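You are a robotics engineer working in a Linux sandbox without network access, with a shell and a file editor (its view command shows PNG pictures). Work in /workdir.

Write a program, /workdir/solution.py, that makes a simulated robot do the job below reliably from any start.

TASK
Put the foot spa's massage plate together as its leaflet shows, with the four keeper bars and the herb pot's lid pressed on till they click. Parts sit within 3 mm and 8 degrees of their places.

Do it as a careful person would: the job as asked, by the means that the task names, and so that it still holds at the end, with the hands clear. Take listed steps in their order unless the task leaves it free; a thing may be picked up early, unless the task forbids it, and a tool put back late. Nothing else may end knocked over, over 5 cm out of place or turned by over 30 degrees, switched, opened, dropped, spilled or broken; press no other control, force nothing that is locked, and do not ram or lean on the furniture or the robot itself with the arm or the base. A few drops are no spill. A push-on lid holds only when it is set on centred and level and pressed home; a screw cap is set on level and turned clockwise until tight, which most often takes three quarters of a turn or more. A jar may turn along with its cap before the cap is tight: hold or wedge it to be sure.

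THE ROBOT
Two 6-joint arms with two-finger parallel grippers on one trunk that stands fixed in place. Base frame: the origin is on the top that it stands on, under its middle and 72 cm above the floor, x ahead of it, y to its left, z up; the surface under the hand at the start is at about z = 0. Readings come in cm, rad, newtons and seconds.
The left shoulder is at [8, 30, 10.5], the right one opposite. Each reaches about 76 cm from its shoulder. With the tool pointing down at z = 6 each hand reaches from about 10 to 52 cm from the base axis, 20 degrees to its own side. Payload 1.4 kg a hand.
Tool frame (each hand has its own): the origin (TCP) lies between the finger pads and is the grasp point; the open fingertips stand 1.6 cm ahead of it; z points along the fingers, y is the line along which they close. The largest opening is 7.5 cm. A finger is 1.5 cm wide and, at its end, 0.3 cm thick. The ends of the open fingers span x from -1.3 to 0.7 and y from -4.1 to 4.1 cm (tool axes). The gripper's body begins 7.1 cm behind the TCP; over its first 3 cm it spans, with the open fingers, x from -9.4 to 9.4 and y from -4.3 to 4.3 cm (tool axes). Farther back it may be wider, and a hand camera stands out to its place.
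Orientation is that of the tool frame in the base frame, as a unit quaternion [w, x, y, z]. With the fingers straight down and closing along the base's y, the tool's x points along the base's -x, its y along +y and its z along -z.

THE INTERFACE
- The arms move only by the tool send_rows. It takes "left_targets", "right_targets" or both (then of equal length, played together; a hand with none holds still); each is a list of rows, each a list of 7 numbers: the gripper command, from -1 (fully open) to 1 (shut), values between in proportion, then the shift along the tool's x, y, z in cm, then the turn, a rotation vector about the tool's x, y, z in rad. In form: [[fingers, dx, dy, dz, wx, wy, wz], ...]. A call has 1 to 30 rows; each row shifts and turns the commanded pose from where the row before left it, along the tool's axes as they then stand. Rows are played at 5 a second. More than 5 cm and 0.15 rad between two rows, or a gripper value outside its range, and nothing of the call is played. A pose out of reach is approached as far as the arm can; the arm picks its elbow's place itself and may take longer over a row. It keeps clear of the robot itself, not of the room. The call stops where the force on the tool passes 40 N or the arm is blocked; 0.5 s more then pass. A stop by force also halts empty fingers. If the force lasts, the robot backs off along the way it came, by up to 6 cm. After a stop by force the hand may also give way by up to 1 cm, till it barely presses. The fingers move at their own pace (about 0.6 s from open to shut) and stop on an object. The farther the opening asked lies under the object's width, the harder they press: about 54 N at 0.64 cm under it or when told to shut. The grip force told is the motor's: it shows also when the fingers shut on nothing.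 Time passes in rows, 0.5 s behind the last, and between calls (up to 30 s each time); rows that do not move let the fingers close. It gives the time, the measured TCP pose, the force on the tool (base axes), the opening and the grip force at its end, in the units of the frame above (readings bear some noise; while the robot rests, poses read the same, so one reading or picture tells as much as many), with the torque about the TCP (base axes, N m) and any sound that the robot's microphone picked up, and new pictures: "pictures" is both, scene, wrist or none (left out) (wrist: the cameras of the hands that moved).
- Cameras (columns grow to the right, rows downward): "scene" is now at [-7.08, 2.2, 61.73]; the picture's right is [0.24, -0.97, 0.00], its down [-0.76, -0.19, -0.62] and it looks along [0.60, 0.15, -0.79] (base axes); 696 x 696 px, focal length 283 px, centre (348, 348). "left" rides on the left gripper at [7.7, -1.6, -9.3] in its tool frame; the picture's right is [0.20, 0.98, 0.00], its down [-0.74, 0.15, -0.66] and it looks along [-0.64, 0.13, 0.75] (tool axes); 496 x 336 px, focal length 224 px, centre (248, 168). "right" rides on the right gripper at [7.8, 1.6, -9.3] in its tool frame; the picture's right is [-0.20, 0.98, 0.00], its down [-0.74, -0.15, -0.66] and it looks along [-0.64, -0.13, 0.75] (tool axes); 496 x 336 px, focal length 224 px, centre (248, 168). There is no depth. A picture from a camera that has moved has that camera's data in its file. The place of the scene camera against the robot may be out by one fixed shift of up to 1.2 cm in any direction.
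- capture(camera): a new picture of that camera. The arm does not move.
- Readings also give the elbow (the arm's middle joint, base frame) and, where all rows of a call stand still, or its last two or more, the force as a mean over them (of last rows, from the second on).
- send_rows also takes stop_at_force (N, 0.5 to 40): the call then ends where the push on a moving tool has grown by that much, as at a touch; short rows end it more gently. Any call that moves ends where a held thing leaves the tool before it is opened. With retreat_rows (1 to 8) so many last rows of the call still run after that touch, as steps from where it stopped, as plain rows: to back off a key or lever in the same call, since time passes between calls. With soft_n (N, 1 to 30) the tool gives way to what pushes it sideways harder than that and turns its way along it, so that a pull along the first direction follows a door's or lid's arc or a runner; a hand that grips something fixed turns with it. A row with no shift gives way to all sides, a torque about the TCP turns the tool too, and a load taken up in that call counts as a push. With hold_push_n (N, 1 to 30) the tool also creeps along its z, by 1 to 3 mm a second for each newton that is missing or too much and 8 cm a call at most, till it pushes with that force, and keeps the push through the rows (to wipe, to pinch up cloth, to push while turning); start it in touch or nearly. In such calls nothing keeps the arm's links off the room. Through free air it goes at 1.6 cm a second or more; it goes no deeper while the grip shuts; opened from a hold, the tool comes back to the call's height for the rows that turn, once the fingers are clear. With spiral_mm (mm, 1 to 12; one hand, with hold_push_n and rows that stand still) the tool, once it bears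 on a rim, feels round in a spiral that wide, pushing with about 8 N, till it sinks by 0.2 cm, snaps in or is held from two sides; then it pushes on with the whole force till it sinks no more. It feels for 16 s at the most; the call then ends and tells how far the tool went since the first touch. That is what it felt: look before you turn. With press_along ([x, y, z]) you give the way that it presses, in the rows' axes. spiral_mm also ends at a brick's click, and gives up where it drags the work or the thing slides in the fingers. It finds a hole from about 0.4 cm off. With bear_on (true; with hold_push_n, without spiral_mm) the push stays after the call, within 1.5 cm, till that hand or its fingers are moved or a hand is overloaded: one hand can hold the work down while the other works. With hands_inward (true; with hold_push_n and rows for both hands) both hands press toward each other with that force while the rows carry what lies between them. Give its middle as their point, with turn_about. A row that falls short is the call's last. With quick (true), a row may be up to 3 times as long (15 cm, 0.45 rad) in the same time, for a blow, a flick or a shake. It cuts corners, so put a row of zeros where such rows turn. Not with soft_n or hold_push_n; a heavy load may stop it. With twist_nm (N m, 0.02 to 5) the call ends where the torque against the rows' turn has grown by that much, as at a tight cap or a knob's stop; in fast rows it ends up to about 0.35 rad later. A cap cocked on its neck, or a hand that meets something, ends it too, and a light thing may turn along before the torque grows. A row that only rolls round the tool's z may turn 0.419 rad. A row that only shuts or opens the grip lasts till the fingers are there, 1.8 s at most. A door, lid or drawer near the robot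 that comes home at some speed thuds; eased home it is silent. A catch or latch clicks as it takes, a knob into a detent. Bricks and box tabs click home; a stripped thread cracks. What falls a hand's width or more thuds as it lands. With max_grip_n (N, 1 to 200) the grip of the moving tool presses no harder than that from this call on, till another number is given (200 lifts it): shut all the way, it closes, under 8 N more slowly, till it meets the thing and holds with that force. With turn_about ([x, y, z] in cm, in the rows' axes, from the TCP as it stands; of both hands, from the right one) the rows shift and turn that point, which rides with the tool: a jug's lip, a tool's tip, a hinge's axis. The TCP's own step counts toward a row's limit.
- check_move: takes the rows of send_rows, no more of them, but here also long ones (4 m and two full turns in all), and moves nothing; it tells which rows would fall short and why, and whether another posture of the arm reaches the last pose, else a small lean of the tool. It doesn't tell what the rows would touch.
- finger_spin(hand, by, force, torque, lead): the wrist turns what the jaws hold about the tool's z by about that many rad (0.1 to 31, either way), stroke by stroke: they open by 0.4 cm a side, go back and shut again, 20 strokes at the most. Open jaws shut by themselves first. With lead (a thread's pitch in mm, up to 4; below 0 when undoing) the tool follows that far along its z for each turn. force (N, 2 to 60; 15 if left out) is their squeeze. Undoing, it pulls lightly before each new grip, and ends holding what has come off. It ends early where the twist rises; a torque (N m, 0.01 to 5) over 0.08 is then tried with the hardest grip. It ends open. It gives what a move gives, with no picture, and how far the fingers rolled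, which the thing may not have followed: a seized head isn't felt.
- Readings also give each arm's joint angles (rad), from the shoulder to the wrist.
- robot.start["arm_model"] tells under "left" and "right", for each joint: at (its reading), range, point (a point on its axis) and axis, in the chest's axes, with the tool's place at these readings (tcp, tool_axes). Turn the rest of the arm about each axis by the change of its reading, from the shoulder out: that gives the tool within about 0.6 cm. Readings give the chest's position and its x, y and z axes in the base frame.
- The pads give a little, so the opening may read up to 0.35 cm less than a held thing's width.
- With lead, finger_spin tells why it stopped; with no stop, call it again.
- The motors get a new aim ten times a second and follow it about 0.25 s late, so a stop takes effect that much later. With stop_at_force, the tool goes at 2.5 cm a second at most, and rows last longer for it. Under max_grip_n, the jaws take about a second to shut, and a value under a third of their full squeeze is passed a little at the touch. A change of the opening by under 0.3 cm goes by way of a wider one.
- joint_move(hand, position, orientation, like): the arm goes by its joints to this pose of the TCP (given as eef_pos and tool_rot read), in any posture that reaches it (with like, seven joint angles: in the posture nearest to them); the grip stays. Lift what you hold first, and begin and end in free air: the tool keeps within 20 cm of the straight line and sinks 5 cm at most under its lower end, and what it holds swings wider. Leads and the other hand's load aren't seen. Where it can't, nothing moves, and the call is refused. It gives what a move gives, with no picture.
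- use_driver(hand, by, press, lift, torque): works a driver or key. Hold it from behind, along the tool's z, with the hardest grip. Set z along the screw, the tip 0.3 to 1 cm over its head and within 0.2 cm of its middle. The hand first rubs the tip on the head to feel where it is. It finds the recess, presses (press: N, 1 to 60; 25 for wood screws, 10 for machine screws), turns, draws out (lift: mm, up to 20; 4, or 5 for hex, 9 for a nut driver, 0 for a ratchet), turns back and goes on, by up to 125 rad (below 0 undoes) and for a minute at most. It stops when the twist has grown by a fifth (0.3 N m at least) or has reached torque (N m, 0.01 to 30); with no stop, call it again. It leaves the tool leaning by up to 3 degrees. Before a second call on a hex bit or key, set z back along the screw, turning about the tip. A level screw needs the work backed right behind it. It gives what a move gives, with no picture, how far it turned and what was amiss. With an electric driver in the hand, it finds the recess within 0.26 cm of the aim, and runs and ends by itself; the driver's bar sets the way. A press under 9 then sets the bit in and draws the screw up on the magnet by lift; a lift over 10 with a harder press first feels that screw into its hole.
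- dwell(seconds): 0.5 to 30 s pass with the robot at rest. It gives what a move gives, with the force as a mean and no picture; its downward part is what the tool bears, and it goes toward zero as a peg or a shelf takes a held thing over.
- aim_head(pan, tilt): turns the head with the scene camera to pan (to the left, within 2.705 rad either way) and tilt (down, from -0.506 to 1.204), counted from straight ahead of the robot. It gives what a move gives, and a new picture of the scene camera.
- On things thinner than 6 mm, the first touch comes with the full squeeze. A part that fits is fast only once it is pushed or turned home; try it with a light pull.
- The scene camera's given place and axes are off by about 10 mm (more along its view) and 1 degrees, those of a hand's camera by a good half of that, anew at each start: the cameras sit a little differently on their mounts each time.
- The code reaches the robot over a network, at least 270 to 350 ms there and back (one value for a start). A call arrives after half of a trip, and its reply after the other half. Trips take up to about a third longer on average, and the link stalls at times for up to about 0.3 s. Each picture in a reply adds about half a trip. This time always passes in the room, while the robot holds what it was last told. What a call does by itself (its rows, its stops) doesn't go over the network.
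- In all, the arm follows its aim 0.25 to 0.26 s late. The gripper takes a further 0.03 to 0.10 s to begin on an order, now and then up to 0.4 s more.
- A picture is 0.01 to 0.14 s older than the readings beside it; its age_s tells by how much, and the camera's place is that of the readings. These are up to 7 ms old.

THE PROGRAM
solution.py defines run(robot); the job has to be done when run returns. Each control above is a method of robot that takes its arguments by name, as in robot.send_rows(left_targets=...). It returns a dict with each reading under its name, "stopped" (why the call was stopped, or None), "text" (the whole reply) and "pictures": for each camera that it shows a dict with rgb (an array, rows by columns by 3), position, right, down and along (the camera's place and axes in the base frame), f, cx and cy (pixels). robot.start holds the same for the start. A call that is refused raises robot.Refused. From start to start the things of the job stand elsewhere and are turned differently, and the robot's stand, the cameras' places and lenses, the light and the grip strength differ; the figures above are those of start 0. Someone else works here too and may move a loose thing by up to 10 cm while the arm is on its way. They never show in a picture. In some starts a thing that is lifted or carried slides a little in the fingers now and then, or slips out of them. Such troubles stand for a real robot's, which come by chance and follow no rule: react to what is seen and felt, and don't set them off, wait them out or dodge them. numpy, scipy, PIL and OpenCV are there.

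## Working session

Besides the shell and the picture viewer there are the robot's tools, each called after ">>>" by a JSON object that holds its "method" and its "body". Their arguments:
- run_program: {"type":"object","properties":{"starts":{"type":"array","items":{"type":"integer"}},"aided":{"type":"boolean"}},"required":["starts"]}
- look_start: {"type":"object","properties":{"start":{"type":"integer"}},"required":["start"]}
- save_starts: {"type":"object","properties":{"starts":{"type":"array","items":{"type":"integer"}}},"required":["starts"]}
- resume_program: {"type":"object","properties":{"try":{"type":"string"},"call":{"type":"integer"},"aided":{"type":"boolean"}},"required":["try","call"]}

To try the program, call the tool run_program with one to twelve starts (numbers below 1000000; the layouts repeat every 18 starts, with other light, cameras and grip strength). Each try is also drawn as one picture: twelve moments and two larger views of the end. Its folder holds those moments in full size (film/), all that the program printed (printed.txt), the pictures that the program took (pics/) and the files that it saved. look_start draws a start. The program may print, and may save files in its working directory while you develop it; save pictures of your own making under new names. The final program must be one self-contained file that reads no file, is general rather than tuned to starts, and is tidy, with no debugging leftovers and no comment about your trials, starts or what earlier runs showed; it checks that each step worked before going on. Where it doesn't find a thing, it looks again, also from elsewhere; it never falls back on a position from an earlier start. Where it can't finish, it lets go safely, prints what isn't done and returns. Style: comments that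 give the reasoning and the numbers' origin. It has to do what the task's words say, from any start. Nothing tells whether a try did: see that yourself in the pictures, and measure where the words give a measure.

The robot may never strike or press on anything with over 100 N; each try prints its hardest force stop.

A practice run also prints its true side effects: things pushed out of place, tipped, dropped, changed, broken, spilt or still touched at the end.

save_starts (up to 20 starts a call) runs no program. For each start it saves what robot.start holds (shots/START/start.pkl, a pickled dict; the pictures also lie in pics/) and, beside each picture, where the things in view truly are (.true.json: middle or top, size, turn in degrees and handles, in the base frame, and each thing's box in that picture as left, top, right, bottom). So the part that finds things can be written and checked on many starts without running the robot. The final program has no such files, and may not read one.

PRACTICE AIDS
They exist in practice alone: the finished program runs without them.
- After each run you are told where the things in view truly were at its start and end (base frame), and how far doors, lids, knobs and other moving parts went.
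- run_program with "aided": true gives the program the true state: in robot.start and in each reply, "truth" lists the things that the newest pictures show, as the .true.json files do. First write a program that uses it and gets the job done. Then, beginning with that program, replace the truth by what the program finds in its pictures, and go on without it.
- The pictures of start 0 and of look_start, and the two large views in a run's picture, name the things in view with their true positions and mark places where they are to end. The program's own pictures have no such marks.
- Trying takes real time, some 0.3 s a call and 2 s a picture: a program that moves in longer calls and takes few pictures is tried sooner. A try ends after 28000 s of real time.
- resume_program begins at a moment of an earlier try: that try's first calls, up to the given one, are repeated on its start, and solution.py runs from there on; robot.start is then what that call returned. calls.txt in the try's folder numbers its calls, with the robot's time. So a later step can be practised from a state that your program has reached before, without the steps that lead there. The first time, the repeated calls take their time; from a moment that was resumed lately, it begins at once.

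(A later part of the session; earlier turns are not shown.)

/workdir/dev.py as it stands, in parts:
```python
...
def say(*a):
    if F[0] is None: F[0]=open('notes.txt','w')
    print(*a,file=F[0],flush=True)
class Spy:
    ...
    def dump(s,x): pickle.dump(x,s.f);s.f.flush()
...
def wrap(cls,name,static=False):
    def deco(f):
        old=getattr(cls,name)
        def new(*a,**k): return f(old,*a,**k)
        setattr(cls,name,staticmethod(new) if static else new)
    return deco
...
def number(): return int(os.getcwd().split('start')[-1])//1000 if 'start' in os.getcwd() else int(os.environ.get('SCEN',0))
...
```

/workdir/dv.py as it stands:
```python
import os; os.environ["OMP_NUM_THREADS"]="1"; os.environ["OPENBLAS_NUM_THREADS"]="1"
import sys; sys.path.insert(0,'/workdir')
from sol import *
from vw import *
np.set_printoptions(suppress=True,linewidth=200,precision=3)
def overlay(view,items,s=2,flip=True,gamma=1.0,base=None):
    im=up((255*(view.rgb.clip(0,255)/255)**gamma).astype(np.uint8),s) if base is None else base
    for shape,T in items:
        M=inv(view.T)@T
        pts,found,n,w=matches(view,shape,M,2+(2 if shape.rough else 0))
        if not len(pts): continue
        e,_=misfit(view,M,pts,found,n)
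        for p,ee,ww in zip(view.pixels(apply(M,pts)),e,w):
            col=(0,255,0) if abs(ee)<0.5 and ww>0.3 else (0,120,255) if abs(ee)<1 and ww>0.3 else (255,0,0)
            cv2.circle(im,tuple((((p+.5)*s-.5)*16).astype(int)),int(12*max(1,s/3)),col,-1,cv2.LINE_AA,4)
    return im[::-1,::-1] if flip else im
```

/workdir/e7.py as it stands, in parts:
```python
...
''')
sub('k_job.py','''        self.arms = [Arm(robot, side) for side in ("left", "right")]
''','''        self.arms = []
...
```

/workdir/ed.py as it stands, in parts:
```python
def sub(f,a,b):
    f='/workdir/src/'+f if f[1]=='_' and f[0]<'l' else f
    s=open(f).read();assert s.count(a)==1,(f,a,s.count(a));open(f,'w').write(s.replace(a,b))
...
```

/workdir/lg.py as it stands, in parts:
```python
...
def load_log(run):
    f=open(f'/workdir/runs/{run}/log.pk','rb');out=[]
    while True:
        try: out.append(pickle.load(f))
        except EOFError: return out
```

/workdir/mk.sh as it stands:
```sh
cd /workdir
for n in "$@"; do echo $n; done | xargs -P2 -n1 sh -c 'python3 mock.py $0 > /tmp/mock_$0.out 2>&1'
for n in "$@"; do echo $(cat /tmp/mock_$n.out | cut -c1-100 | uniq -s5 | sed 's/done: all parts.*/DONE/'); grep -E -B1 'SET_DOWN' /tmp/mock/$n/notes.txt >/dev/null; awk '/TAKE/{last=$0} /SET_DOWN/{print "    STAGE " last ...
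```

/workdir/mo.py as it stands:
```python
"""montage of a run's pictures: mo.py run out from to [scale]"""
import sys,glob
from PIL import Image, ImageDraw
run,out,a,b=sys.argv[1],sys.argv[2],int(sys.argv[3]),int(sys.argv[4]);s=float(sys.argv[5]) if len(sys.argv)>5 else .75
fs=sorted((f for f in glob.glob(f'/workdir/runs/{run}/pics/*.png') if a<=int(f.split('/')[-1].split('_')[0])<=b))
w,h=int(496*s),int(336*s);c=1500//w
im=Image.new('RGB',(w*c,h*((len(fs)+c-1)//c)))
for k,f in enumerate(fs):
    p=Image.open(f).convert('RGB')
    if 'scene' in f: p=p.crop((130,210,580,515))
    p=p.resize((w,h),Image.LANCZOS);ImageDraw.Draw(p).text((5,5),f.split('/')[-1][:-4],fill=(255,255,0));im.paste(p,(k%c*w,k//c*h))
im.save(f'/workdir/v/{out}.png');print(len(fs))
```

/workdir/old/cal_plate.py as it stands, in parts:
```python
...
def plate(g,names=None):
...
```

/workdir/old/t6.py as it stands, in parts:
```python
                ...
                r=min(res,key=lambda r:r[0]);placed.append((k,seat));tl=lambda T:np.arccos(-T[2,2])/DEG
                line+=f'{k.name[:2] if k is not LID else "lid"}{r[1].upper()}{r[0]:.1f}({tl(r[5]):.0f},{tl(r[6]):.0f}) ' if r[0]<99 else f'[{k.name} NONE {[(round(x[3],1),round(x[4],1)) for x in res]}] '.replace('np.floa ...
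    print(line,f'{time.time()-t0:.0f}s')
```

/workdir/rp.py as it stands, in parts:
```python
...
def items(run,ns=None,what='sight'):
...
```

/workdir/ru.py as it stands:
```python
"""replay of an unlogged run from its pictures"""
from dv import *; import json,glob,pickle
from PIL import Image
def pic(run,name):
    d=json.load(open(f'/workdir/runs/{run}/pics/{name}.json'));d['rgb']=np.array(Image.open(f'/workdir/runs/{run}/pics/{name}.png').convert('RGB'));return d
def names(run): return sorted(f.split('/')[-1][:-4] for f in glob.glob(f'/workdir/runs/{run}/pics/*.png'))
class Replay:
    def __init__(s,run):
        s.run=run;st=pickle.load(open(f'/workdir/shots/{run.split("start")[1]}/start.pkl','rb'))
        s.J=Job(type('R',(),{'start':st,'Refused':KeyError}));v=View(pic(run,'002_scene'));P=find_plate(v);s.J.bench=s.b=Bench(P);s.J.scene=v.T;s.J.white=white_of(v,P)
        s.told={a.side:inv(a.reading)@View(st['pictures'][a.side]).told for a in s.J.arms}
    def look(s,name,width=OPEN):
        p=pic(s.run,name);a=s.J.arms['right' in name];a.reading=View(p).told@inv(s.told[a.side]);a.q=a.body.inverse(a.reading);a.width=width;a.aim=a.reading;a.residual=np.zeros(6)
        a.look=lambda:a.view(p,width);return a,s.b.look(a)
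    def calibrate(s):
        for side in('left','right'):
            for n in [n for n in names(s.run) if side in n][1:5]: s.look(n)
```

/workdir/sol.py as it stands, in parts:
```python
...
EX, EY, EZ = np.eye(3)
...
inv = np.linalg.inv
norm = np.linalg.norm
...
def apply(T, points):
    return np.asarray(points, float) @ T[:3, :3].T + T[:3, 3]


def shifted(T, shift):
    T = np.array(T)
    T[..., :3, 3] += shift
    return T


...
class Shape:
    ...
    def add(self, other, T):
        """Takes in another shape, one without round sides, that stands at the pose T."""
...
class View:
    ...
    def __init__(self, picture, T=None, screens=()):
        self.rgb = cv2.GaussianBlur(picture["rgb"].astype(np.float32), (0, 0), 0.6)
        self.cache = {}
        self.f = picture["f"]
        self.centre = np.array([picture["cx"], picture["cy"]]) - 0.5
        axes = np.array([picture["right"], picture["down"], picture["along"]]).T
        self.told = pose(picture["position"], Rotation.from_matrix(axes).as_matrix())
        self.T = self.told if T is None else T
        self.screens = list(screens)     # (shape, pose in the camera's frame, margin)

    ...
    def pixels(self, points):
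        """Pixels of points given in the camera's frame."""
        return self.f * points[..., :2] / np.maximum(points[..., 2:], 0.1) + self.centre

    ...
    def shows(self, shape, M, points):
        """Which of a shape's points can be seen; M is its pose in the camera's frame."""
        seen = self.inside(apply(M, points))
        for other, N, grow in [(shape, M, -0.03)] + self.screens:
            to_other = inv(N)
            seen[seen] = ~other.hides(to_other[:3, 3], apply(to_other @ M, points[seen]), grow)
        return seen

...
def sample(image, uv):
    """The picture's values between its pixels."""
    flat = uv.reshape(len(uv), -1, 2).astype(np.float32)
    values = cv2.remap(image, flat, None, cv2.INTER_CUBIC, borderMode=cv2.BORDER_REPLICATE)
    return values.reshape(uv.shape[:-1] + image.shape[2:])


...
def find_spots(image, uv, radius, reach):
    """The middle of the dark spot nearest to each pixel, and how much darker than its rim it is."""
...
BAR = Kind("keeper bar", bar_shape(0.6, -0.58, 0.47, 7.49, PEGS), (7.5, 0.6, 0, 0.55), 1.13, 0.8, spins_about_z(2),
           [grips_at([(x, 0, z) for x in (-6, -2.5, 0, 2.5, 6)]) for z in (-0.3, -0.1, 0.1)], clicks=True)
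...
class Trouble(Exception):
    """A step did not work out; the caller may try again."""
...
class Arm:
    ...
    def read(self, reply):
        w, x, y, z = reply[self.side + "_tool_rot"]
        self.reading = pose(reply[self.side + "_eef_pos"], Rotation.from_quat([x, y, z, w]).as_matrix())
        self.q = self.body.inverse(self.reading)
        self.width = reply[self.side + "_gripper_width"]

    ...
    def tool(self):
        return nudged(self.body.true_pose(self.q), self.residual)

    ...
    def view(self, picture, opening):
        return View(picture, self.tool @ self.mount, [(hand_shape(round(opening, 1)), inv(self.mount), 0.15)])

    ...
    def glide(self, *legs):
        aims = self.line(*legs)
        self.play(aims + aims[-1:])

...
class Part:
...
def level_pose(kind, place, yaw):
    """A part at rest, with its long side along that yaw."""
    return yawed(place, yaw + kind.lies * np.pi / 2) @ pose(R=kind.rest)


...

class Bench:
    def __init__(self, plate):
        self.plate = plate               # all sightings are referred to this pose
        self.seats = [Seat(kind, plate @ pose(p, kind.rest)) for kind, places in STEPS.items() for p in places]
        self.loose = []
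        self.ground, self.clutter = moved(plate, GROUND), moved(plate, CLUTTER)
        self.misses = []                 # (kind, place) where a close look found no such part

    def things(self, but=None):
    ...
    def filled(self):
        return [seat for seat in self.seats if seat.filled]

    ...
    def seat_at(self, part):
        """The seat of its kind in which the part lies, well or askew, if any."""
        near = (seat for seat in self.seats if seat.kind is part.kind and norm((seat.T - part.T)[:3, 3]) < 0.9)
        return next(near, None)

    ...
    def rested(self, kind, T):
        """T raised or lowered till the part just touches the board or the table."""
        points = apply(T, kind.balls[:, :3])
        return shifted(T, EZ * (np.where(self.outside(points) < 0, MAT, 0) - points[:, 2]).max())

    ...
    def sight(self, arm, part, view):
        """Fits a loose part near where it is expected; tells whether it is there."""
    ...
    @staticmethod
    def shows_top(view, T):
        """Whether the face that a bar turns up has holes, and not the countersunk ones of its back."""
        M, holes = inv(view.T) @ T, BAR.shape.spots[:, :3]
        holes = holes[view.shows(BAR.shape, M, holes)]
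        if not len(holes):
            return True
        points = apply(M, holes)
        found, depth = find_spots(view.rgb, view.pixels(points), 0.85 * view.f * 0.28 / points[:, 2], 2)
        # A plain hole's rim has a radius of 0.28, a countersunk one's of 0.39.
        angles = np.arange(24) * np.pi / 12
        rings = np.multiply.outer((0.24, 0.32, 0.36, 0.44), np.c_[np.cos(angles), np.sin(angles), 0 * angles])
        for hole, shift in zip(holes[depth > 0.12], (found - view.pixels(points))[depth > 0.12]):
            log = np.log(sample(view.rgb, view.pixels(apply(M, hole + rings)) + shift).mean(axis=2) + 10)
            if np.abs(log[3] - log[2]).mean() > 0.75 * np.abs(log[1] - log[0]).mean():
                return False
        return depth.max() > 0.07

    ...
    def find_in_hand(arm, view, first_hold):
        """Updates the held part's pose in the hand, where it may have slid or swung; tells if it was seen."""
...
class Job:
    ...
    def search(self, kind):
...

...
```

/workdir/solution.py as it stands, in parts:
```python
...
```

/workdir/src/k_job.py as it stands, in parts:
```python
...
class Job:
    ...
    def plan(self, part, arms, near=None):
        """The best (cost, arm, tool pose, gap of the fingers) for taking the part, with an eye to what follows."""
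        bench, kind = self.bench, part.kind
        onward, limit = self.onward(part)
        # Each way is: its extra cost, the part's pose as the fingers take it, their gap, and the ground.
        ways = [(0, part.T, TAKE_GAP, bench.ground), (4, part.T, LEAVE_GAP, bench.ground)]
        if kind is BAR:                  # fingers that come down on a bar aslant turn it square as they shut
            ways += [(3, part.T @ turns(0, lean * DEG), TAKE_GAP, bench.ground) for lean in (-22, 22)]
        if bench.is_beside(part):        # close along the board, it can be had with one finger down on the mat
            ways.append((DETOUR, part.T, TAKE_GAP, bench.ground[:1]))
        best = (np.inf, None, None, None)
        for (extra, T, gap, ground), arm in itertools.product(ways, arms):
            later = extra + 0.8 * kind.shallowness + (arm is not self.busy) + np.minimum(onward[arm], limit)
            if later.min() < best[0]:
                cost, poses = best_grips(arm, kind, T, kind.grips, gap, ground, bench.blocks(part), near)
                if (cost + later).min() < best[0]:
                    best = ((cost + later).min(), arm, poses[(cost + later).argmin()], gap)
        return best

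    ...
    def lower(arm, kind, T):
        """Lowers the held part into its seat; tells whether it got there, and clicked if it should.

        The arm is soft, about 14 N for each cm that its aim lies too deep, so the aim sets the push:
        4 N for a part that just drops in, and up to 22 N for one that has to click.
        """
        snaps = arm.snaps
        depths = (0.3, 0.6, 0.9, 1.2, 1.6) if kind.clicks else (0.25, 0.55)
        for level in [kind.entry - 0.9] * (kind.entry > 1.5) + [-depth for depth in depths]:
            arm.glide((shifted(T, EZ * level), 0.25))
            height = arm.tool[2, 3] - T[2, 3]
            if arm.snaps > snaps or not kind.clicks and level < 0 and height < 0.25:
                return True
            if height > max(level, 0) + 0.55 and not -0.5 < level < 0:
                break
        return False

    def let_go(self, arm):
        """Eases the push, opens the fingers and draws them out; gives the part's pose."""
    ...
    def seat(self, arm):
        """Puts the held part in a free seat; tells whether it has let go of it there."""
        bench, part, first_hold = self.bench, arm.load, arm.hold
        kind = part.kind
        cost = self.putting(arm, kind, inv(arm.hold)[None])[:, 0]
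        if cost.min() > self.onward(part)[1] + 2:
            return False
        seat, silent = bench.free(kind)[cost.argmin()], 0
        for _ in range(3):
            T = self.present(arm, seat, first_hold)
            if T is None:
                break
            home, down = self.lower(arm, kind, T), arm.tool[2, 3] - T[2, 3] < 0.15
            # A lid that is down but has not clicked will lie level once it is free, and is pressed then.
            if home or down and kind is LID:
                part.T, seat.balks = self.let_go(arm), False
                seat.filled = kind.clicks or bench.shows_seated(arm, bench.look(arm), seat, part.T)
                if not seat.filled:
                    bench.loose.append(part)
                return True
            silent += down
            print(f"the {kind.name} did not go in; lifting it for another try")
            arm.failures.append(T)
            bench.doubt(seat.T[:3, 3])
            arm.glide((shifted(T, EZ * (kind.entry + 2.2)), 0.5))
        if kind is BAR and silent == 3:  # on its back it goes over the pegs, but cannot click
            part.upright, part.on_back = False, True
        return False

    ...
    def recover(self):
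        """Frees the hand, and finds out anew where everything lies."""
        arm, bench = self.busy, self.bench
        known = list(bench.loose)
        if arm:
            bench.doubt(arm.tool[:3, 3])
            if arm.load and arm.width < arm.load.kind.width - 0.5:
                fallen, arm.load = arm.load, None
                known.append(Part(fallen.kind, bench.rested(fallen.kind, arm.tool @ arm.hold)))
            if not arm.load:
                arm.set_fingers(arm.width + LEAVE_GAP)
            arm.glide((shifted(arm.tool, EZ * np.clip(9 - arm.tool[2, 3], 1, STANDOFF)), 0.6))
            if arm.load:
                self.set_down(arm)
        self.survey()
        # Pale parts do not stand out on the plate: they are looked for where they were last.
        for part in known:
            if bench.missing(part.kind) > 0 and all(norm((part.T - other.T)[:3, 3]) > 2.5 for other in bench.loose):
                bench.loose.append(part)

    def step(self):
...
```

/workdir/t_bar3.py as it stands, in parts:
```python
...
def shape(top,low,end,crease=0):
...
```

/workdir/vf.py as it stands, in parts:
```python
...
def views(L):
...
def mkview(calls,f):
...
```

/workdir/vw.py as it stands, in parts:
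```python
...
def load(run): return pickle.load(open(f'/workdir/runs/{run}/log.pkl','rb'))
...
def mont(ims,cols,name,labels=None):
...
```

>>> {"method": "resume_program", "body": {"try": "031_start230", "call": 225, "aided": true}}

```text
start 230: the program ran to its end; ended at 555 s after 8 calls; force stops 1, the hardest at 40 N; side effects: knead bar3 is still touched; picture: runs/033_start230/film.png
truly, at the start (base frame, cm): ribbed brown roller middle [51.4, 23.5, 2.6], turned -90.0 degrees; ribbed brown roller middle [39.4, -21.5, 2.6], turned -90.0 degrees; knobbed orange roller middle [51.4, -21.5, 2.6], turned -90.0 degrees; knobbed orange roller middle [39.4, 23.5, 2.6], turned -90.0 degrees; fluted teal roller middle [45.4, 23.5, 2.6], turned -90.0 degrees; fluted teal roller middle [45.4, -21.5, 2.6], turned -90.0 degrees; pumice disc middle [16.0, -13.5, 1.7], turned -106.0 degrees; herb pot middle [25.0, -6.7, 2.3], turned -79.0 degrees; keeper bar middle [31.5, -18.5, 1.5], turned 3.0 degrees; keeper bar middle [27.6, 22.3, 1.5], turned 171.0 degrees; keeper bar middle [25.5, -18.5, 1.5], turned -3.0 degrees; keeper bar middle [18.4, 21.1, 0.6], turned -168.0 degrees; herb pot lid middle [8.2, -8.8, 0.8], turned 108.0 degrees; green t-shirt middle [33.9, -41.0, 2.6]; yellow t-shirt middle [34.6, 45.4, 3.0]; folded child's t-shirt middle [59.0, -44.0, 3.1], turned -89.0 degrees
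truly, at the end (base frame, cm): ribbed brown roller middle [40.3, 9.1, 3.3], turned -90.0 degrees; ribbed brown roller middle [40.3, -7.0, 3.3], turned -89.0 degrees; knobbed orange roller middle [45.3, -6.8, 3.3], turned 90.0 degrees; knobbed orange roller middle [45.3, 9.1, 3.3], turned -90.0 degrees; fluted teal roller middle [50.3, 9.2, 3.3], turned -90.0 degrees; fluted teal roller middle [50.4, -6.9, 3.3], turned -90.0 degrees; pumice disc middle [16.0, -13.5, 1.7], turned -106.0 degrees; herb pot middle [25.0, -6.7, 2.3], turned -79.0 degrees; keeper bar middle [31.5, -18.5, 1.5], turned 3.0 degrees; keeper bar middle [45.3, 12.6, 4.5], turned -90.0 degrees; keeper bar middle [25.5, -18.5, 1.5], turned -3.0 degrees; keeper bar middle [45.3, 5.6, 4.5], turned -90.0 degrees; herb pot lid middle [8.2, -8.8, 0.8], turned 108.0 degrees; massage plate middle [45.3, 1.1, 2.8], turned -90.0 degrees; massage work board middle [38.5, 1.0, 1.4], turned -90.0 degrees; massage leaflet middle [67.0, 1.0, 13.3], turned -90.0 degrees
start [47.01, 4.99, 6.49] [-4.9, 2.8, 23.8] [0.05, 0.12, 0.01] 1.11 None []
still [47.31, 4.96, 6.18] [-4.8, 3.7, -0.6] [-0.07, -0.19, 0.03] 1.11 snap [('keeper', [45.3, 12.5, 4.5], 0, -90.0, [3.9, 5.0]), ('keeper', [45.3, 5.5, 4.5], 0, -90.0, [3.9, 5.0]), ('massag', [45.3, 1.0, 2.8], 0, -90.0, [0.9, 4.6])]
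eased [47.28, 4.99, 6.73] [-6.0, 2.6, -7.0] [0.05, -0.12, 0.02] 1.11 None [('keeper', [45.3, 12.5, 5.0], 1, -90.0, [4.5, 5.6]), ('keeper', [45.3, 5.5, 4.9], 1, -90.0, [4.3, 5.4]), ('massag', [45.3, 1.1, 3.1], 1, -90.0, [0.9, 5.2])]
open [47.39, 5.0, 6.63] [-2.4, 2.1, -1.9] [-0.01, -0.03, -0.02] 1.82 None [('keeper', [45.3, 12.6, 4.5], 0, -90.0, [3.9, 5.0]), ('keeper', [45.3, 5.6, 4.5], 0, -90.0, [3.9, 5.0]), ('massag', [45.3, 1.1, 2.8], 0, -90.0, [0.9, 4.6])]
up [47.42, 4.91, 7.46] [-2.5, 1.6, -1.2] [0.04, -0.03, -0.02] 1.82 None [('keeper', [45.3, 12.6, 4.5], 0, -90.0, [3.9, 5.0]), ('keeper', [45.3, 5.6, 4.5], 0, -90.0, [3.9, 5.0]), ('massag', [45.3, 1.1, 2.8], 0, -90.0, [0.9, 4.6])]
shut [47.4, 4.9, 7.58] [0.3, 0.5, -0.3] [0.04, -0.06, -0.03] 0.0 None [('keeper', [45.3, 12.6, 4.5], 0, -90.0, [3.9, 5.0]), ('keeper', [45.3, 5.6, 4.5], 0, -90.0, [3.9, 5.0]), ('massag', [45.3, 1.1, 2.8], 0, -90.0, [0.9, 4.6])]
down [47.06, 5.15, 7.02] [3.4, -2.2, 4.8] [0.02, 0.01, 0.02] 0.0 None [('keeper', [45.3, 12.6, 4.5], 0, -90.0, [3.9, 5.0]), ('keeper', [45.3, 5.6, 4.5], 0, -90.0, [3.9, 5.0]), ('massag', [45.3, 1.1, 2.8], 0, -90.0, [0.9, 4.6])]
down [47.08, 5.18, 6.91] [3.5, -2.3, 9.4] [0.05, 0.08, 0.02] 0.0 None [('keeper', [45.3, 12.6, 4.5], 0, -90.0, [3.9, 5.0]), ('keeper', [45.3, 5.6, 4.5], 0, -90.0, [3.9, 5.0]), ('massag', [45.3, 1.1, 2.8], 0, -90.0, [0.9, 4.6])]
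down [47.09, 5.2, 6.78] [1.2, -1.1, 13.3] [0.08, 0.1, -0.01] 0.0 None [('keeper', [45.3, 12.6, 4.5], 0, -90.0, [3.9, 5.0]), ('keeper', [45.3, 5.6, 4.5], 0, -90.0, [3.9, 5.0]), ('massag', [45.3, 1.1, 2.8], 0, -90.0, [0.9, 4.6])]
```

```bash
cd /workdir && cp final_030.py solution.py; ls runs/031_start229/pics/*scene.png | sed 's/.*\///' | tr '\n' ' '; python3 mo.py 031_start229 w 200 440 0.6
```

```text
000_scene.png 002_scene.png 003_scene.png 221_scene.png 459_scene.png 504_scene.png 584_scene.png 46
```

View /workdir/v/w.png

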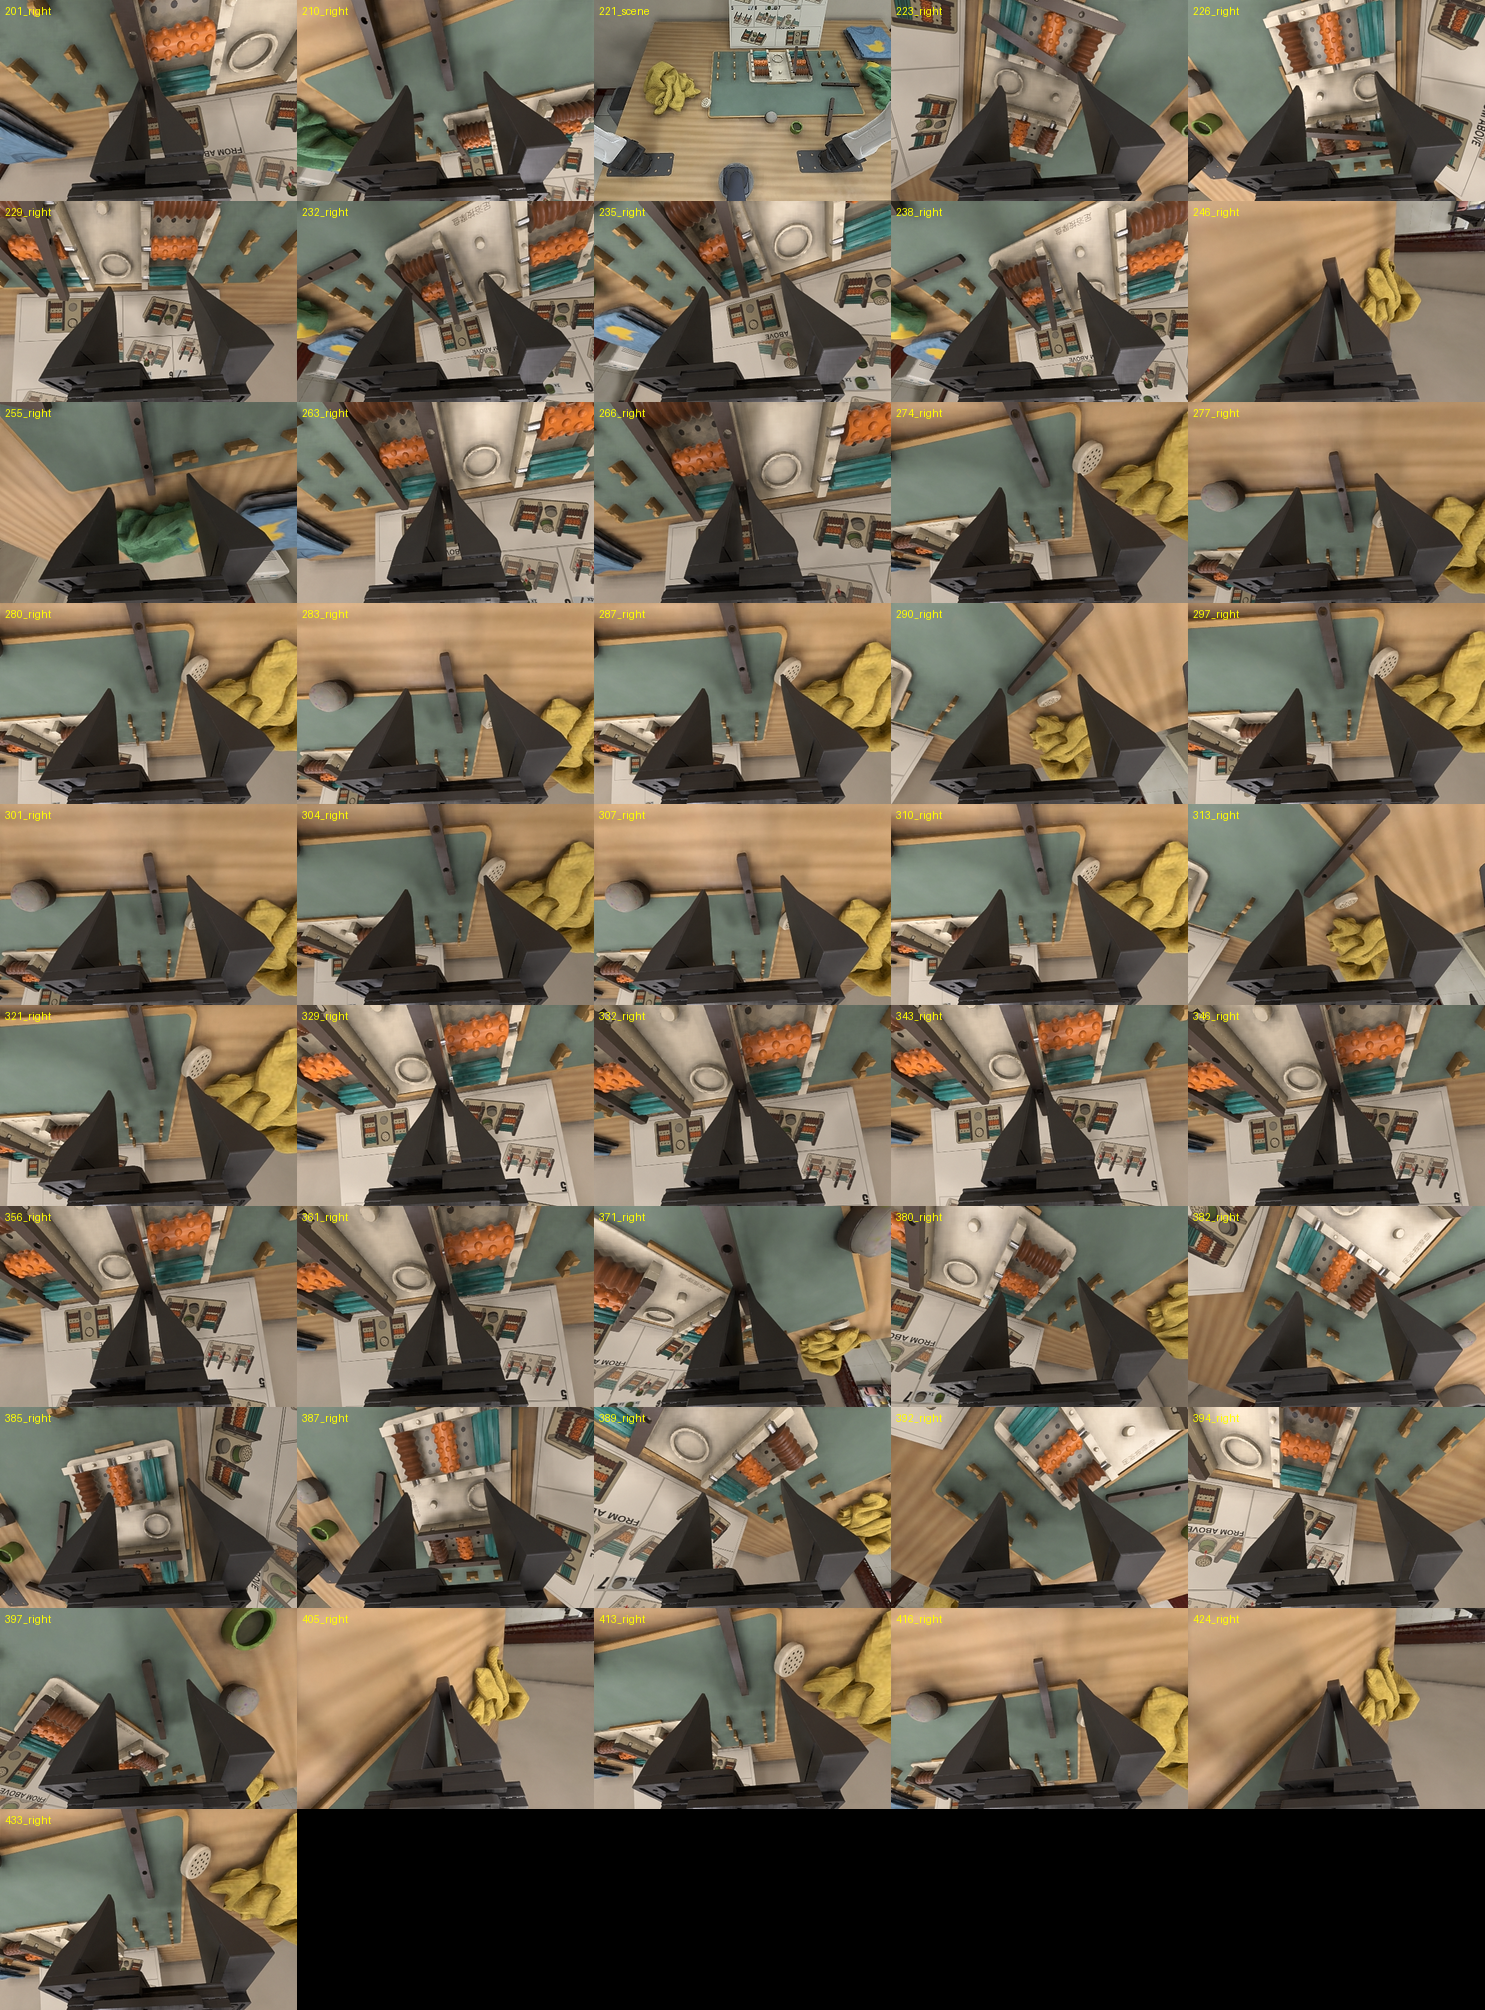

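```bash
cd /workdir && ls runs/*/log.pk | wc -l; cat > w5.py <<'E'
from dv import *; from lg import *; from vf import views,mkview; import glob,pickle
def stat(view,T):
    M,holes=inv(view.T)@T,BAR.shape.spots[:,:3];holes=holes[view.shows(BAR.shape,M,holes)]
    if not len(holes): return []
    points=apply(M,holes);r=view.f*.28/points[:,2]
    found,depth=find_spots(view.rgb,view.pixels(points),.85*r,2)
    angles=np.arange(24)*np.pi/12;rings=np.multiply.outer((.24,.32,.36,.44),np.c_[np.cos(angles),np.sin(angles),0*angles]);out=[]
    for hole,shift,d,rr,p in zip(holes,found-view.pixels(points),depth,r,points):
        log=np.log(sample(view.rgb,view.pixels(apply(M,hole+rings))+shift).mean(axis=2)+10)
        g=np.stack(np.meshgrid(np.linspace(-.6,.6,40),np.linspace(-.6,.6,40),[0]),-1)[:,:,0]
        out.append((rr,d,np.abs(log[3]-log[2]).mean()/np.abs(log[1]-log[0]).mean(),sample(view.rgb,view.pixels(apply(M,hole+g))+shift)))
    return out
if __name__=='__main__':
  rows=[]
  for d in sorted(glob.glob('runs/*/log.pk')):
    run=d.split('/')[1]
    try: calls,fits=views(load_log(run))
    except Exception: continue
    for n,fs in fits.items():
        for f in fs:
            if len(f)>10 and f[4]=='keeper bar' and f[2] in('sight','hand') and f[10]>.7 and f[3] in calls[n][4]['pictures']:
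                t=[x for x in calls[n][4].get('truth') or [] if x['name']=='keeper bar']
                if not t: continue
                x=min(t,key=lambda x:norm(np.array(x['centre'])-f[6][:3,3]))
                if norm(np.array(x['centre'])-f[6][:3,3])>3: continue
                rows+=[(run,n,f[2],x['tilt'],*s) for s in stat(mkview(calls,f),f[6])]
  pickle.dump(rows,open('holes2.pkl','wb'))
  for what in('sight','hand'):
    for nm,lo,hi in(('top',0,40),('back',140,181)):
        for r0,r1 in((0,4),(4,5.5),(5.5,99)):
            v=np.array([r[6] for r in rows if r[2]==what and lo<=r[3]<hi and r[5]>.12 and r0<=r[4]<r1])
            if len(v): print(what,nm,r0,len(v),np.percentile(v,[0,5,50,95,99,100]).round(2),(v>.75).sum())
E
time python3 w5.py
```

```text
41
sight top 0 152 [0.06 0.09 0.19 0.54 0.9  1.3 ] 4
sight top 4 95 [0.02 0.04 0.1  0.38 0.55 0.7 ] 0
sight top 5.5 6 [0.03 0.03 0.08 0.15 0.17 0.18] 0
hand top 0 4 [0.33 0.35 0.55 0.78 0.79 0.79] 1
hand top 4 130 [0.08 0.17 0.52 1.62 2.23 2.34] 41
hand top 5.5 136 [0.04 0.05 0.13 0.4  0.48 0.5 ] 0
real	0m3.510s
user	0m1.673s
sys	0m0.612s
```

```bash
cd /workdir && cat > w6.py <<'E'
from ru import *; from w5 import stat; import pickle
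R=Replay('031_start229');b=R.b;J=R.J
for n in [n for n in names(R.run) if 'right' in n][1:14]: R.look(n,3)
for s in b.seats:
    if s.kind.lies: s.filled=True
ims=[];lab=[]
part=Part(BAR,b.plate@level_pose(BAR,(BOARD_X[0]+3.2,24,.55),0))
for n in (274,277,280,283,287,290,297,301,304,307,310,313,321,433):
    a,v=R.look(f'{n}_right');ok=b.sight(a,part,v);s=stat(v,part.T)
    print(n,ok,part.upright,part.T[:3,3].round(1),[tuple(np.round(x[:3],2)) for x in s]);ims+=[up(x[3].clip(0,255).astype(np.uint8),3) for x in s];lab+=[str(n)]*len(s)
a.load=part
for n in (329,332,343,346,356,361,371):
    a.hold=min((inv(g@sp) for g in BAR.grips for sp in (np.eye(4),)),key=lambda h:0) if 0 else None
    a.load=None;a,v=R.look(f'{n}_right',1.1);a.load=part
    if n==329:
        seat=min((s for s in b.seats if s.kind is BAR),key=lambda s:norm((s.T-a.tool)[:2,3]));H=inv(a.tool)@shifted(seat.T,3*EZ);H[1,3]=0
    a.hold=H;ok=b.find_in_hand(a,v,H);H=a.hold;s=stat(v,a.tool@H)
    print(n,ok,[tuple(np.round(x[:3],2)) for x in s]);ims+=[up(x[3].clip(0,255).astype(np.uint8),3) for x in s];lab+=[str(n)]*len(s)
rows=pickle.load(open('holes2.pkl','rb'))
fp=[r for r in rows if r[2]=='sight' and r[3]<40 and r[5]>.12 and r[6]>.55]
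print([(r[0],r[1],round(r[4],1),round(r[6],2)) for r in fp]);ims+=[up(r[7].clip(0,255).astype(np.uint8),3) for r in fp];lab+=['fp']*len(fp)
mont([(255*(i/255.)**.55).astype(np.uint8) for i in ims],11,'w',lab)
E
python3 w6.py | sed 's/np.float64//g; s/np.float32//g'
```

```text
274 True True [23.4  4.3  2.1] [((5.74), (0.0), (0.78)), ((4.22), (0.59), (0.49))]
277 True True [23.7  4.4  1.5] [((3.37), (0.55), (0.65)), ((2.87), (0.47), (0.43))]
280 True False [23.8  4.4  1.5] [((4.91), (0.31), (1.28)), ((3.74), (0.53), (0.49))]
283 True True [23.7  4.5  1.5] [((3.36), (0.52), (0.59)), ((2.86), (0.48), (0.59))]
287 True False [23.9  4.4  1.5] [((4.81), (0.33), (1.43)), ((3.68), (0.56), (0.41))]
290 True True [23.7  4.5  1.5] [((4.09), (0.31), (0.65)), ((3.45), (0.49), (0.31))]
297 True False [24.1  4.4  1.5] [((5.41), (0.23), (1.79)), ((4.02), (0.54), (0.44))]
301 True True [23.9  4.5  1.5] [((3.38), (0.5), (0.56)), ((2.88), (0.48), (0.62))]
304 True False [24.   4.4  1.5] [((4.86), (0.33), (0.97)), ((3.71), (0.55), (0.48))]
307 True True [23.9  4.5  1.5] [((3.39), (0.5), (0.55)), ((2.89), (0.48), (0.56))]
310 True False [24.   4.4  1.5] [((4.9), (0.33), (1.11)), ((3.73), (0.54), (0.45))]
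313 True True [23.8  4.5  1.5] [((4.09), (0.33), (0.62)), ((3.46), (0.44), (0.32))]
321 True True [24.2  4.5  1.5] [((5.55), (0.0), (1.46)), ((4.1), (0.52), (0.47))]
433 True True [25.1  4.7  1.5] [((4.9), (0.48), (0.09)), ((3.74), (0.61), (0.16))]
329 True [((6.95), (0.28), (0.37)), ((4.79), (0.0), (1.2))]
332 True [((6.95), (0.28), (0.32)), ((4.79), (0.0), (0.8))]
343 True [((6.97), (0.35), (0.29)), ((4.78), (0.23), (0.84))]
346 True [((7.0), (0.3), (0.33)), ((4.79), (0.0), (0.84))]
356 True [((7.05), (0.37), (0.47)), ((4.8), (0.3), (0.71))]
361 True [((7.11), (0.35), (0.42)), ((4.81), (0.0), (1.16))]
371 True [((7.11), (0.56), (0.16)), ((4.8), (0.17), (0.34))]
[('013_start15', 203, (4.4), (0.7)), ('013_start15', 203, (3.5), (0.89)), ('013_start6', 256, (3.4), (0.57)), ('014_start14', 196, (4.0), (0.81)), ('021_start54', 277, (3.6), (1.3)), ('022_start55', 185, (3.7), (0.91)), ('022_start58', 204, (3.6), (0.69)), ('022_start60', 197, (3.8), (0.65)), ('022_start60', 197, (4.0), (0.63))]
```

View /workdir/v/w.png

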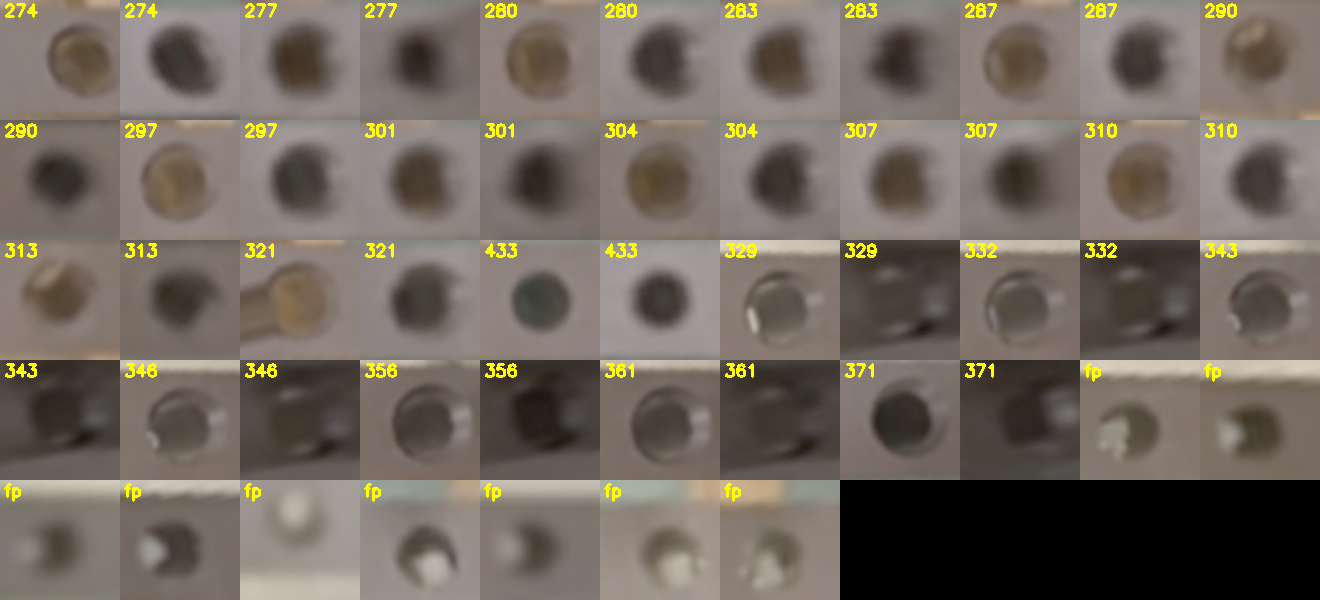

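```bash
cd /workdir && cat > w7.py <<'E'
import pickle,numpy as np,collections,re
rows=pickle.load(open('holes2.pkl','rb'));V=collections.defaultdict(list)
for r in rows:
    if r[2]=='sight' and r[3]<40 and r[5]>.12:
        if re.search(rf' {r[1]} check',open(f'runs/{r[0]}/notes.txt').read()): continue
        V[r[:2]].append((round(float(r[6]),2),round(r[4],1),round(r[5],2),r[3]))
m=sorted((max(v),k) for k,v in V.items());print(len(m),np.percentile([x[0][0] for x in m],[50,90,95,99]));print(*m[-8:],sep='\n')
E
python3 w7.py | sed 's/np.float64//g'; grep -n "on_back\|upright" sol.py | grep -v '"""'
```

```text
128 [0.195  0.34   0.3695 0.7452]
((0.35, (3.2), (0.44), 5), ('021_start54', 216))
((0.38, (3.0), (0.31), 0), ('022_start60', 246))
((0.4, (4.7), (0.21), 0), ('012_start5', 253))
((0.5, (4.3), (0.25), 4), ('013_start3', 227))
((0.54, (4.2), (0.23), 0), ('022_start55', 234))
((0.57, (3.4), (0.3), 0), ('013_start6', 256))
((0.81, (4.0), (0.33), 0), ('014_start14', 196))
((0.89, (3.5), (0.34), 0), ('013_start15', 203))
723:# Room: what the hand must keep clear of.  A block is (pose, (a, b, r, h)): an upright prism of
1277:        self.upright = True              # a bar may lie on its side or on its back; T leaves that out
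1278:        self.on_back = False             # known from a try, whatever its holes look like
1547:        part.upright = kind is not BAR or self.shows_top(view, fit.T) and not part.on_back
1778:        if part.upright:
1965:            part.upright, part.on_back = False, True
1989:        arm.load, part.upright, part.on_back = None, True, False
2122:        if part.kind is not kind or not (self.seat(arm) if part.upright else self.roll(arm)):
```

```bash
cd /workdir && ls src && cat > e8.py <<'E'
from ed import *
import glob
B=[f.split('/')[-1] for f in glob.glob('src/*.py') if 'class Bench' in open(f).read()][0]
sub(B,"""        self.on_back = False             # known from a try, whatever its holes look like""",
      """        self.on_back = False             # known from a close look or a try; holds till the bar is rolled""")
sub(B,"""        part.upright = kind is not BAR or self.shows_top(view, fit.T) and not part.on_back
""","""        if kind is BAR:
            holes, countersunk = self.face_of(view, fit.T)
            part.on_back |= countersunk and not self.seat_at(part)       # a peg in a hole can pass for a countersink
            part.upright = holes and not part.on_back
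""")
sub(B,'''    def shows_top(view, T):
        """Whether the face that a bar turns up has holes, and not the countersunk ones of its back."""''',
'''    def face_of(view, T):
        """Whether the face that a bar turns up has holes, and whether they are seen to be countersunk, as on its back."""'''.replace("and whether they are seen to be countersunk, as on its back","and whether those show the countersinks of its back"))
sub(B,"""        if not len(holes):
            return True
""","""        if not len(holes):
            return True, False
""")
sub(B,"""                return False
        return depth.max() > 0.07
""","""                return True, True
        return depth.max() > 0.07, False
""")
sub('k_job.py',"""            home, down = self.lower(arm, kind, T), arm.tool[2, 3] - T[2, 3] < 0.15
""","""            snaps = arm.snaps
            home, down = self.lower(arm, kind, T), arm.tool[2, 3] - T[2, 3] < 0.15
            if not home:                 # it may click till the push is eased; a lift would then take the plate along
                arm.glide((arm.tool, 0.3))
                home = arm.snaps > snaps
""")
sub('k_job.py',"""            if arm.load and arm.width < arm.load.kind.width - 0.5:
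                fallen, arm.load = arm.load, None
                known.append(Part(fallen.kind, bench.rested(fallen.kind, arm.tool @ arm.hold)))
""","""            if arm.load:
                kind, T = arm.load.kind, arm.tool @ arm.hold
                if arm.width < kind.width - 0.5:
                    arm.load = None
                    known.append(Part(kind, bench.rested(kind, T)))
                elif kind.clicks and bench.seat_at(Part(kind, T)):       # it may have clicked, so it is left there
                    arm.load = None
""")
E
python3 e8.py && python3 build.py && python3 lint.py && cat >> dev.py <<'E'
JOB=[None]
@wrap(Job,'work')
def _(old,self): JOB[0]=self;return old(self)
@wrap(Job,'lower',True)
def _(old,arm,kind,T):
    J=JOB[0];done=J.__dict__.setdefault('tricks',set());n=len(J.bench.filled())
    if number()==4 and arm.load and n not in done:
        done.add(n)
        if n in(6,12): old(arm,kind,T);say('==== STAGED stop after click');raise Trouble('staged')
        if n==7: old(arm,kind,T);say('==== STAGED late click');return False
        if n==8: arm.glide((shifted(T,.4*EZ),.25));say('==== STAGED stop before click');raise Trouble('staged')
    return old(arm,kind,T)
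@wrap(Job,'fit_one')
def _(old,self,kind):
    done=self.__dict__.setdefault('tricks',set())
    if number()==4 and len(self.bench.filled())==9 and 'back' not in done:
        done.add('back');say('==== STAGED roll')
        for p in self.bench.loose:
            if p.kind is BAR: p.upright,p.on_back=False,True
    return old(self,kind)
E
grep -n "shows_top" *.py | grep -v "^final\|^solution" | cut -c1-80; bash mk.sh 3 8; cp stub.py solution.py
```

```text
__pycache__
a_geo.py
b_fit.py
c_shapes.py
d_chain.py
e_body.py
f_room.py
g_arm.py
h_plan.py
head.txt
i_survey.py
j_bench.py
k_job.py
once: ['run']
2223 lines; >120: []
e1.py:78:    def shows_top(''','''    def is_real(self, arm, view, kind, fit):
e8.py:6:sub(B,"""        part.upright = kind is not BAR or self.shows_top(view, 
e8.py:12:sub(B,'''    def shows_top(view, T):
--- 3 13 [256] DONE cpu 24 sim 588 calls 256
--- 8 13 [254] DONE cpu 24 sim 566 calls 254
```

>>> {"method": "run_program", "body": {"starts": [4003,4009], "aided": true}}

```text
start 4003: the program ran to its end; ended at 1461 s after 596 calls; force stops 0; side effects: none; picture: runs/034_start4003/film.png
truly, at the start (base frame, cm): ribbed brown roller middle [51.4, 3.5, 2.6], turned -90.0 degrees; ribbed brown roller middle [39.4, -41.5, 2.6], turned -90.0 degrees; knobbed orange roller middle [51.4, -41.5, 2.6], turned -90.0 degrees; knobbed orange roller middle [39.4, 3.5, 2.6], turned -90.0 degrees; fluted teal roller middle [45.4, 3.5, 2.6], turned -90.0 degrees; fluted teal roller middle [45.4, -41.5, 2.6], turned -90.0 degrees; pumice disc middle [23.5, -29.3, 2.6], turned 127.0 degrees; herb pot middle [31.2, -20.0, 2.3], turned 113.0 degrees; keeper bar middle [17.6, -13.4, 1.1], turned 84.0 degrees; keeper bar middle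 [28.0, 2.5, 1.5], turned 139.0 degrees; keeper bar middle [21.7, -37.4, 1.5], turned -115.0 degrees; keeper bar middle [13.4, -0.9, 0.6], turned -156.0 degrees; herb pot lid middle [14.9, -20.9, 0.8], turned -127.0 degrees; yellow t-shirt middle [34.6, 25.4, 3.0]; massage plate middle [45.3, -19.0, 2.8], turned -90.0 degrees; massage work board middle [38.5, -19.0, 1.4], turned -90.0 degrees
truly, at the end (base frame, cm): ribbed brown roller middle [41.0, -9.1, 4.3], turned -91.0 degrees; ribbed brown roller middle [40.9, -25.2, 3.6], turned -91.0 degrees; knobbed orange roller middle [45.8, -25.2, 3.7], turned 89.0 degrees; knobbed orange roller middle [26.2, -6.8, 2.4], turned 1.0 degrees; fluted teal roller middle [30.6, -30.7, 2.4], turned 180.0 degrees; fluted teal roller middle [50.8, -25.3, 3.8], turned 89.0 degrees; pumice disc middle [23.5, -29.3, 2.6], turned 127.0 degrees; herb pot middle [31.2, -20.0, 2.3], turned 113.0 degrees; keeper bar middle [46.6, -16.3, 3.6], turned -101.0 degrees; keeper bar middle [45.9, -21.8, 5.0], turned 89.0 degrees; keeper bar middle [45.7, -28.8, 4.7], turned -91.0 degrees; keeper bar middle [36.0, -6.9, 1.5], turned 141.0 degrees; herb pot lid middle [14.9, -20.9, 0.8], turned -127.0 degrees; green t-shirt middle [33.9, -61.0, 2.6]; yellow t-shirt middle [34.6, 25.4, 3.0]; massage work board middle [38.5, -19.0, 1.4], turned -90.0 degrees
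[180] trouble: staged
[310] trouble: the keeper bar slipped out of the fingers
[338] trouble: the fingers missed the keeper bar
[383] trouble: the keeper bar slipped out of the fingers
[449] trouble: staged
[490] trouble: the fingers missed the orange roller
[510] trouble: the orange roller slipped out of the fingers
[563] the orange roller did not go in; lifting it for another try
[585] trouble: no hand can get at the orange roller
[596] not done: 1 x orange roller, 1 x teal roller, 2 x keeper bar, 1 x herb pot, 1 x pumice disc, 1 x herb pot lid

start 4009: the program ran to its end; ended at 2485 s after 885 calls; force stops 0; side effects: none; picture: runs/034_start4009/film.png
truly, at the start (base frame, cm): ribbed brown roller middle [51.4, 3.5, 2.6], turned -90.0 degrees; ribbed brown roller middle [39.4, -41.5, 2.6], turned -90.0 degrees; knobbed orange roller middle [51.4, -41.5, 2.6], turned -90.0 degrees; knobbed orange roller middle [39.4, 3.5, 2.6], turned -90.0 degrees; fluted teal roller middle [45.4, 3.5, 2.6], turned -90.0 degrees; fluted teal roller middle [45.4, -41.5, 2.6], turned -90.0 degrees; pumice disc middle [20.6, -12.7, 2.4], turned -81.0 degrees; herb pot middle [16.9, -21.1, 1.4], turned 115.0 degrees; keeper bar middle [21.2, -34.2, 1.4], turned -111.0 degrees; keeper bar middle [18.4, 2.3, 1.1], turned 37.0 degrees; keeper bar middle [35.0, -42.5, 1.5], turned 177.0 degrees; keeper bar middle [22.9, -27.1, 1.5], turned 82.0 degrees; herb pot lid middle [27.4, 10.7, 1.4], turned 96.0 degrees; yellow t-shirt middle [34.6, 25.4, 3.0]; massage plate middle [45.3, -19.0, 2.8], turned -90.0 degrees; massage work board middle [38.5, -19.0, 1.4], turned -90.0 degrees
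truly, at the end (base frame, cm): ribbed brown roller middle [40.4, -10.8, 3.3], turned -90.0 degrees; ribbed brown roller middle [40.3, -27.0, 3.3], turned -90.0 degrees; knobbed orange roller middle [45.4, -27.0, 3.3], turned 90.0 degrees; knobbed orange roller middle [45.5, -11.0, 3.3], turned -90.0 degrees; fluted teal roller middle [50.5, -11.0, 3.3], turned -90.0 degrees; fluted teal roller middle [50.4, -27.0, 3.3], turned -90.0 degrees; pumice disc middle [20.6, -12.7, 2.4], turned -81.0 degrees; herb pot middle [16.9, -21.1, 1.4], turned 115.0 degrees; keeper bar middle [45.4, -23.5, 4.5], turned -90.0 degrees; keeper bar middle [45.4, -14.5, 4.5], turned -90.0 degrees; keeper bar middle [45.4, -30.5, 4.5], turned -91.0 degrees; keeper bar middle [38.1, -28.9, 4.5], turned 92.0 degrees; herb pot lid middle [27.4, 10.8, 1.4], turned 97.0 degrees; green t-shirt middle [33.9, -61.0, 2.6]; yellow t-shirt middle [34.6, 25.4, 3.0]; massage work board middle [38.5, -19.0, 1.4], turned -90.0 degrees
[166] trouble: staged
[214] trouble: the keeper bar slipped out of the fingers
[233] trouble: no hand can get at the keeper bar
[277] trouble: the keeper bar is not where it was seen
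[386] trouble: staged
[420] trouble: the fingers missed the keeper bar
[429] trouble: the brown roller is not where it was seen
[446] trouble: the fingers missed the brown roller
[466] trouble: the keeper bar is not where it was seen
[514] trouble: no keeper bar was found
[527] trouble: the keeper bar is not where it was seen
[575] trouble: no keeper bar was found
[588] trouble: the keeper bar is not where it was seen
[636] trouble: no keeper bar was found
[649] trouble: the keeper bar is not where it was seen
[697] trouble: no keeper bar was found
[711] trouble: no hand can get at the keeper bar
[759] trouble: no keeper bar was found
[773] trouble: no hand can get at the keeper bar
[821] trouble: no keeper bar was found
[835] trouble: no hand can get at the keeper bar
[883] trouble: no keeper bar was found
[885] not done: 1 x keeper bar, 1 x herb pot, 1 x pumice disc, 1 x herb pot lid
```

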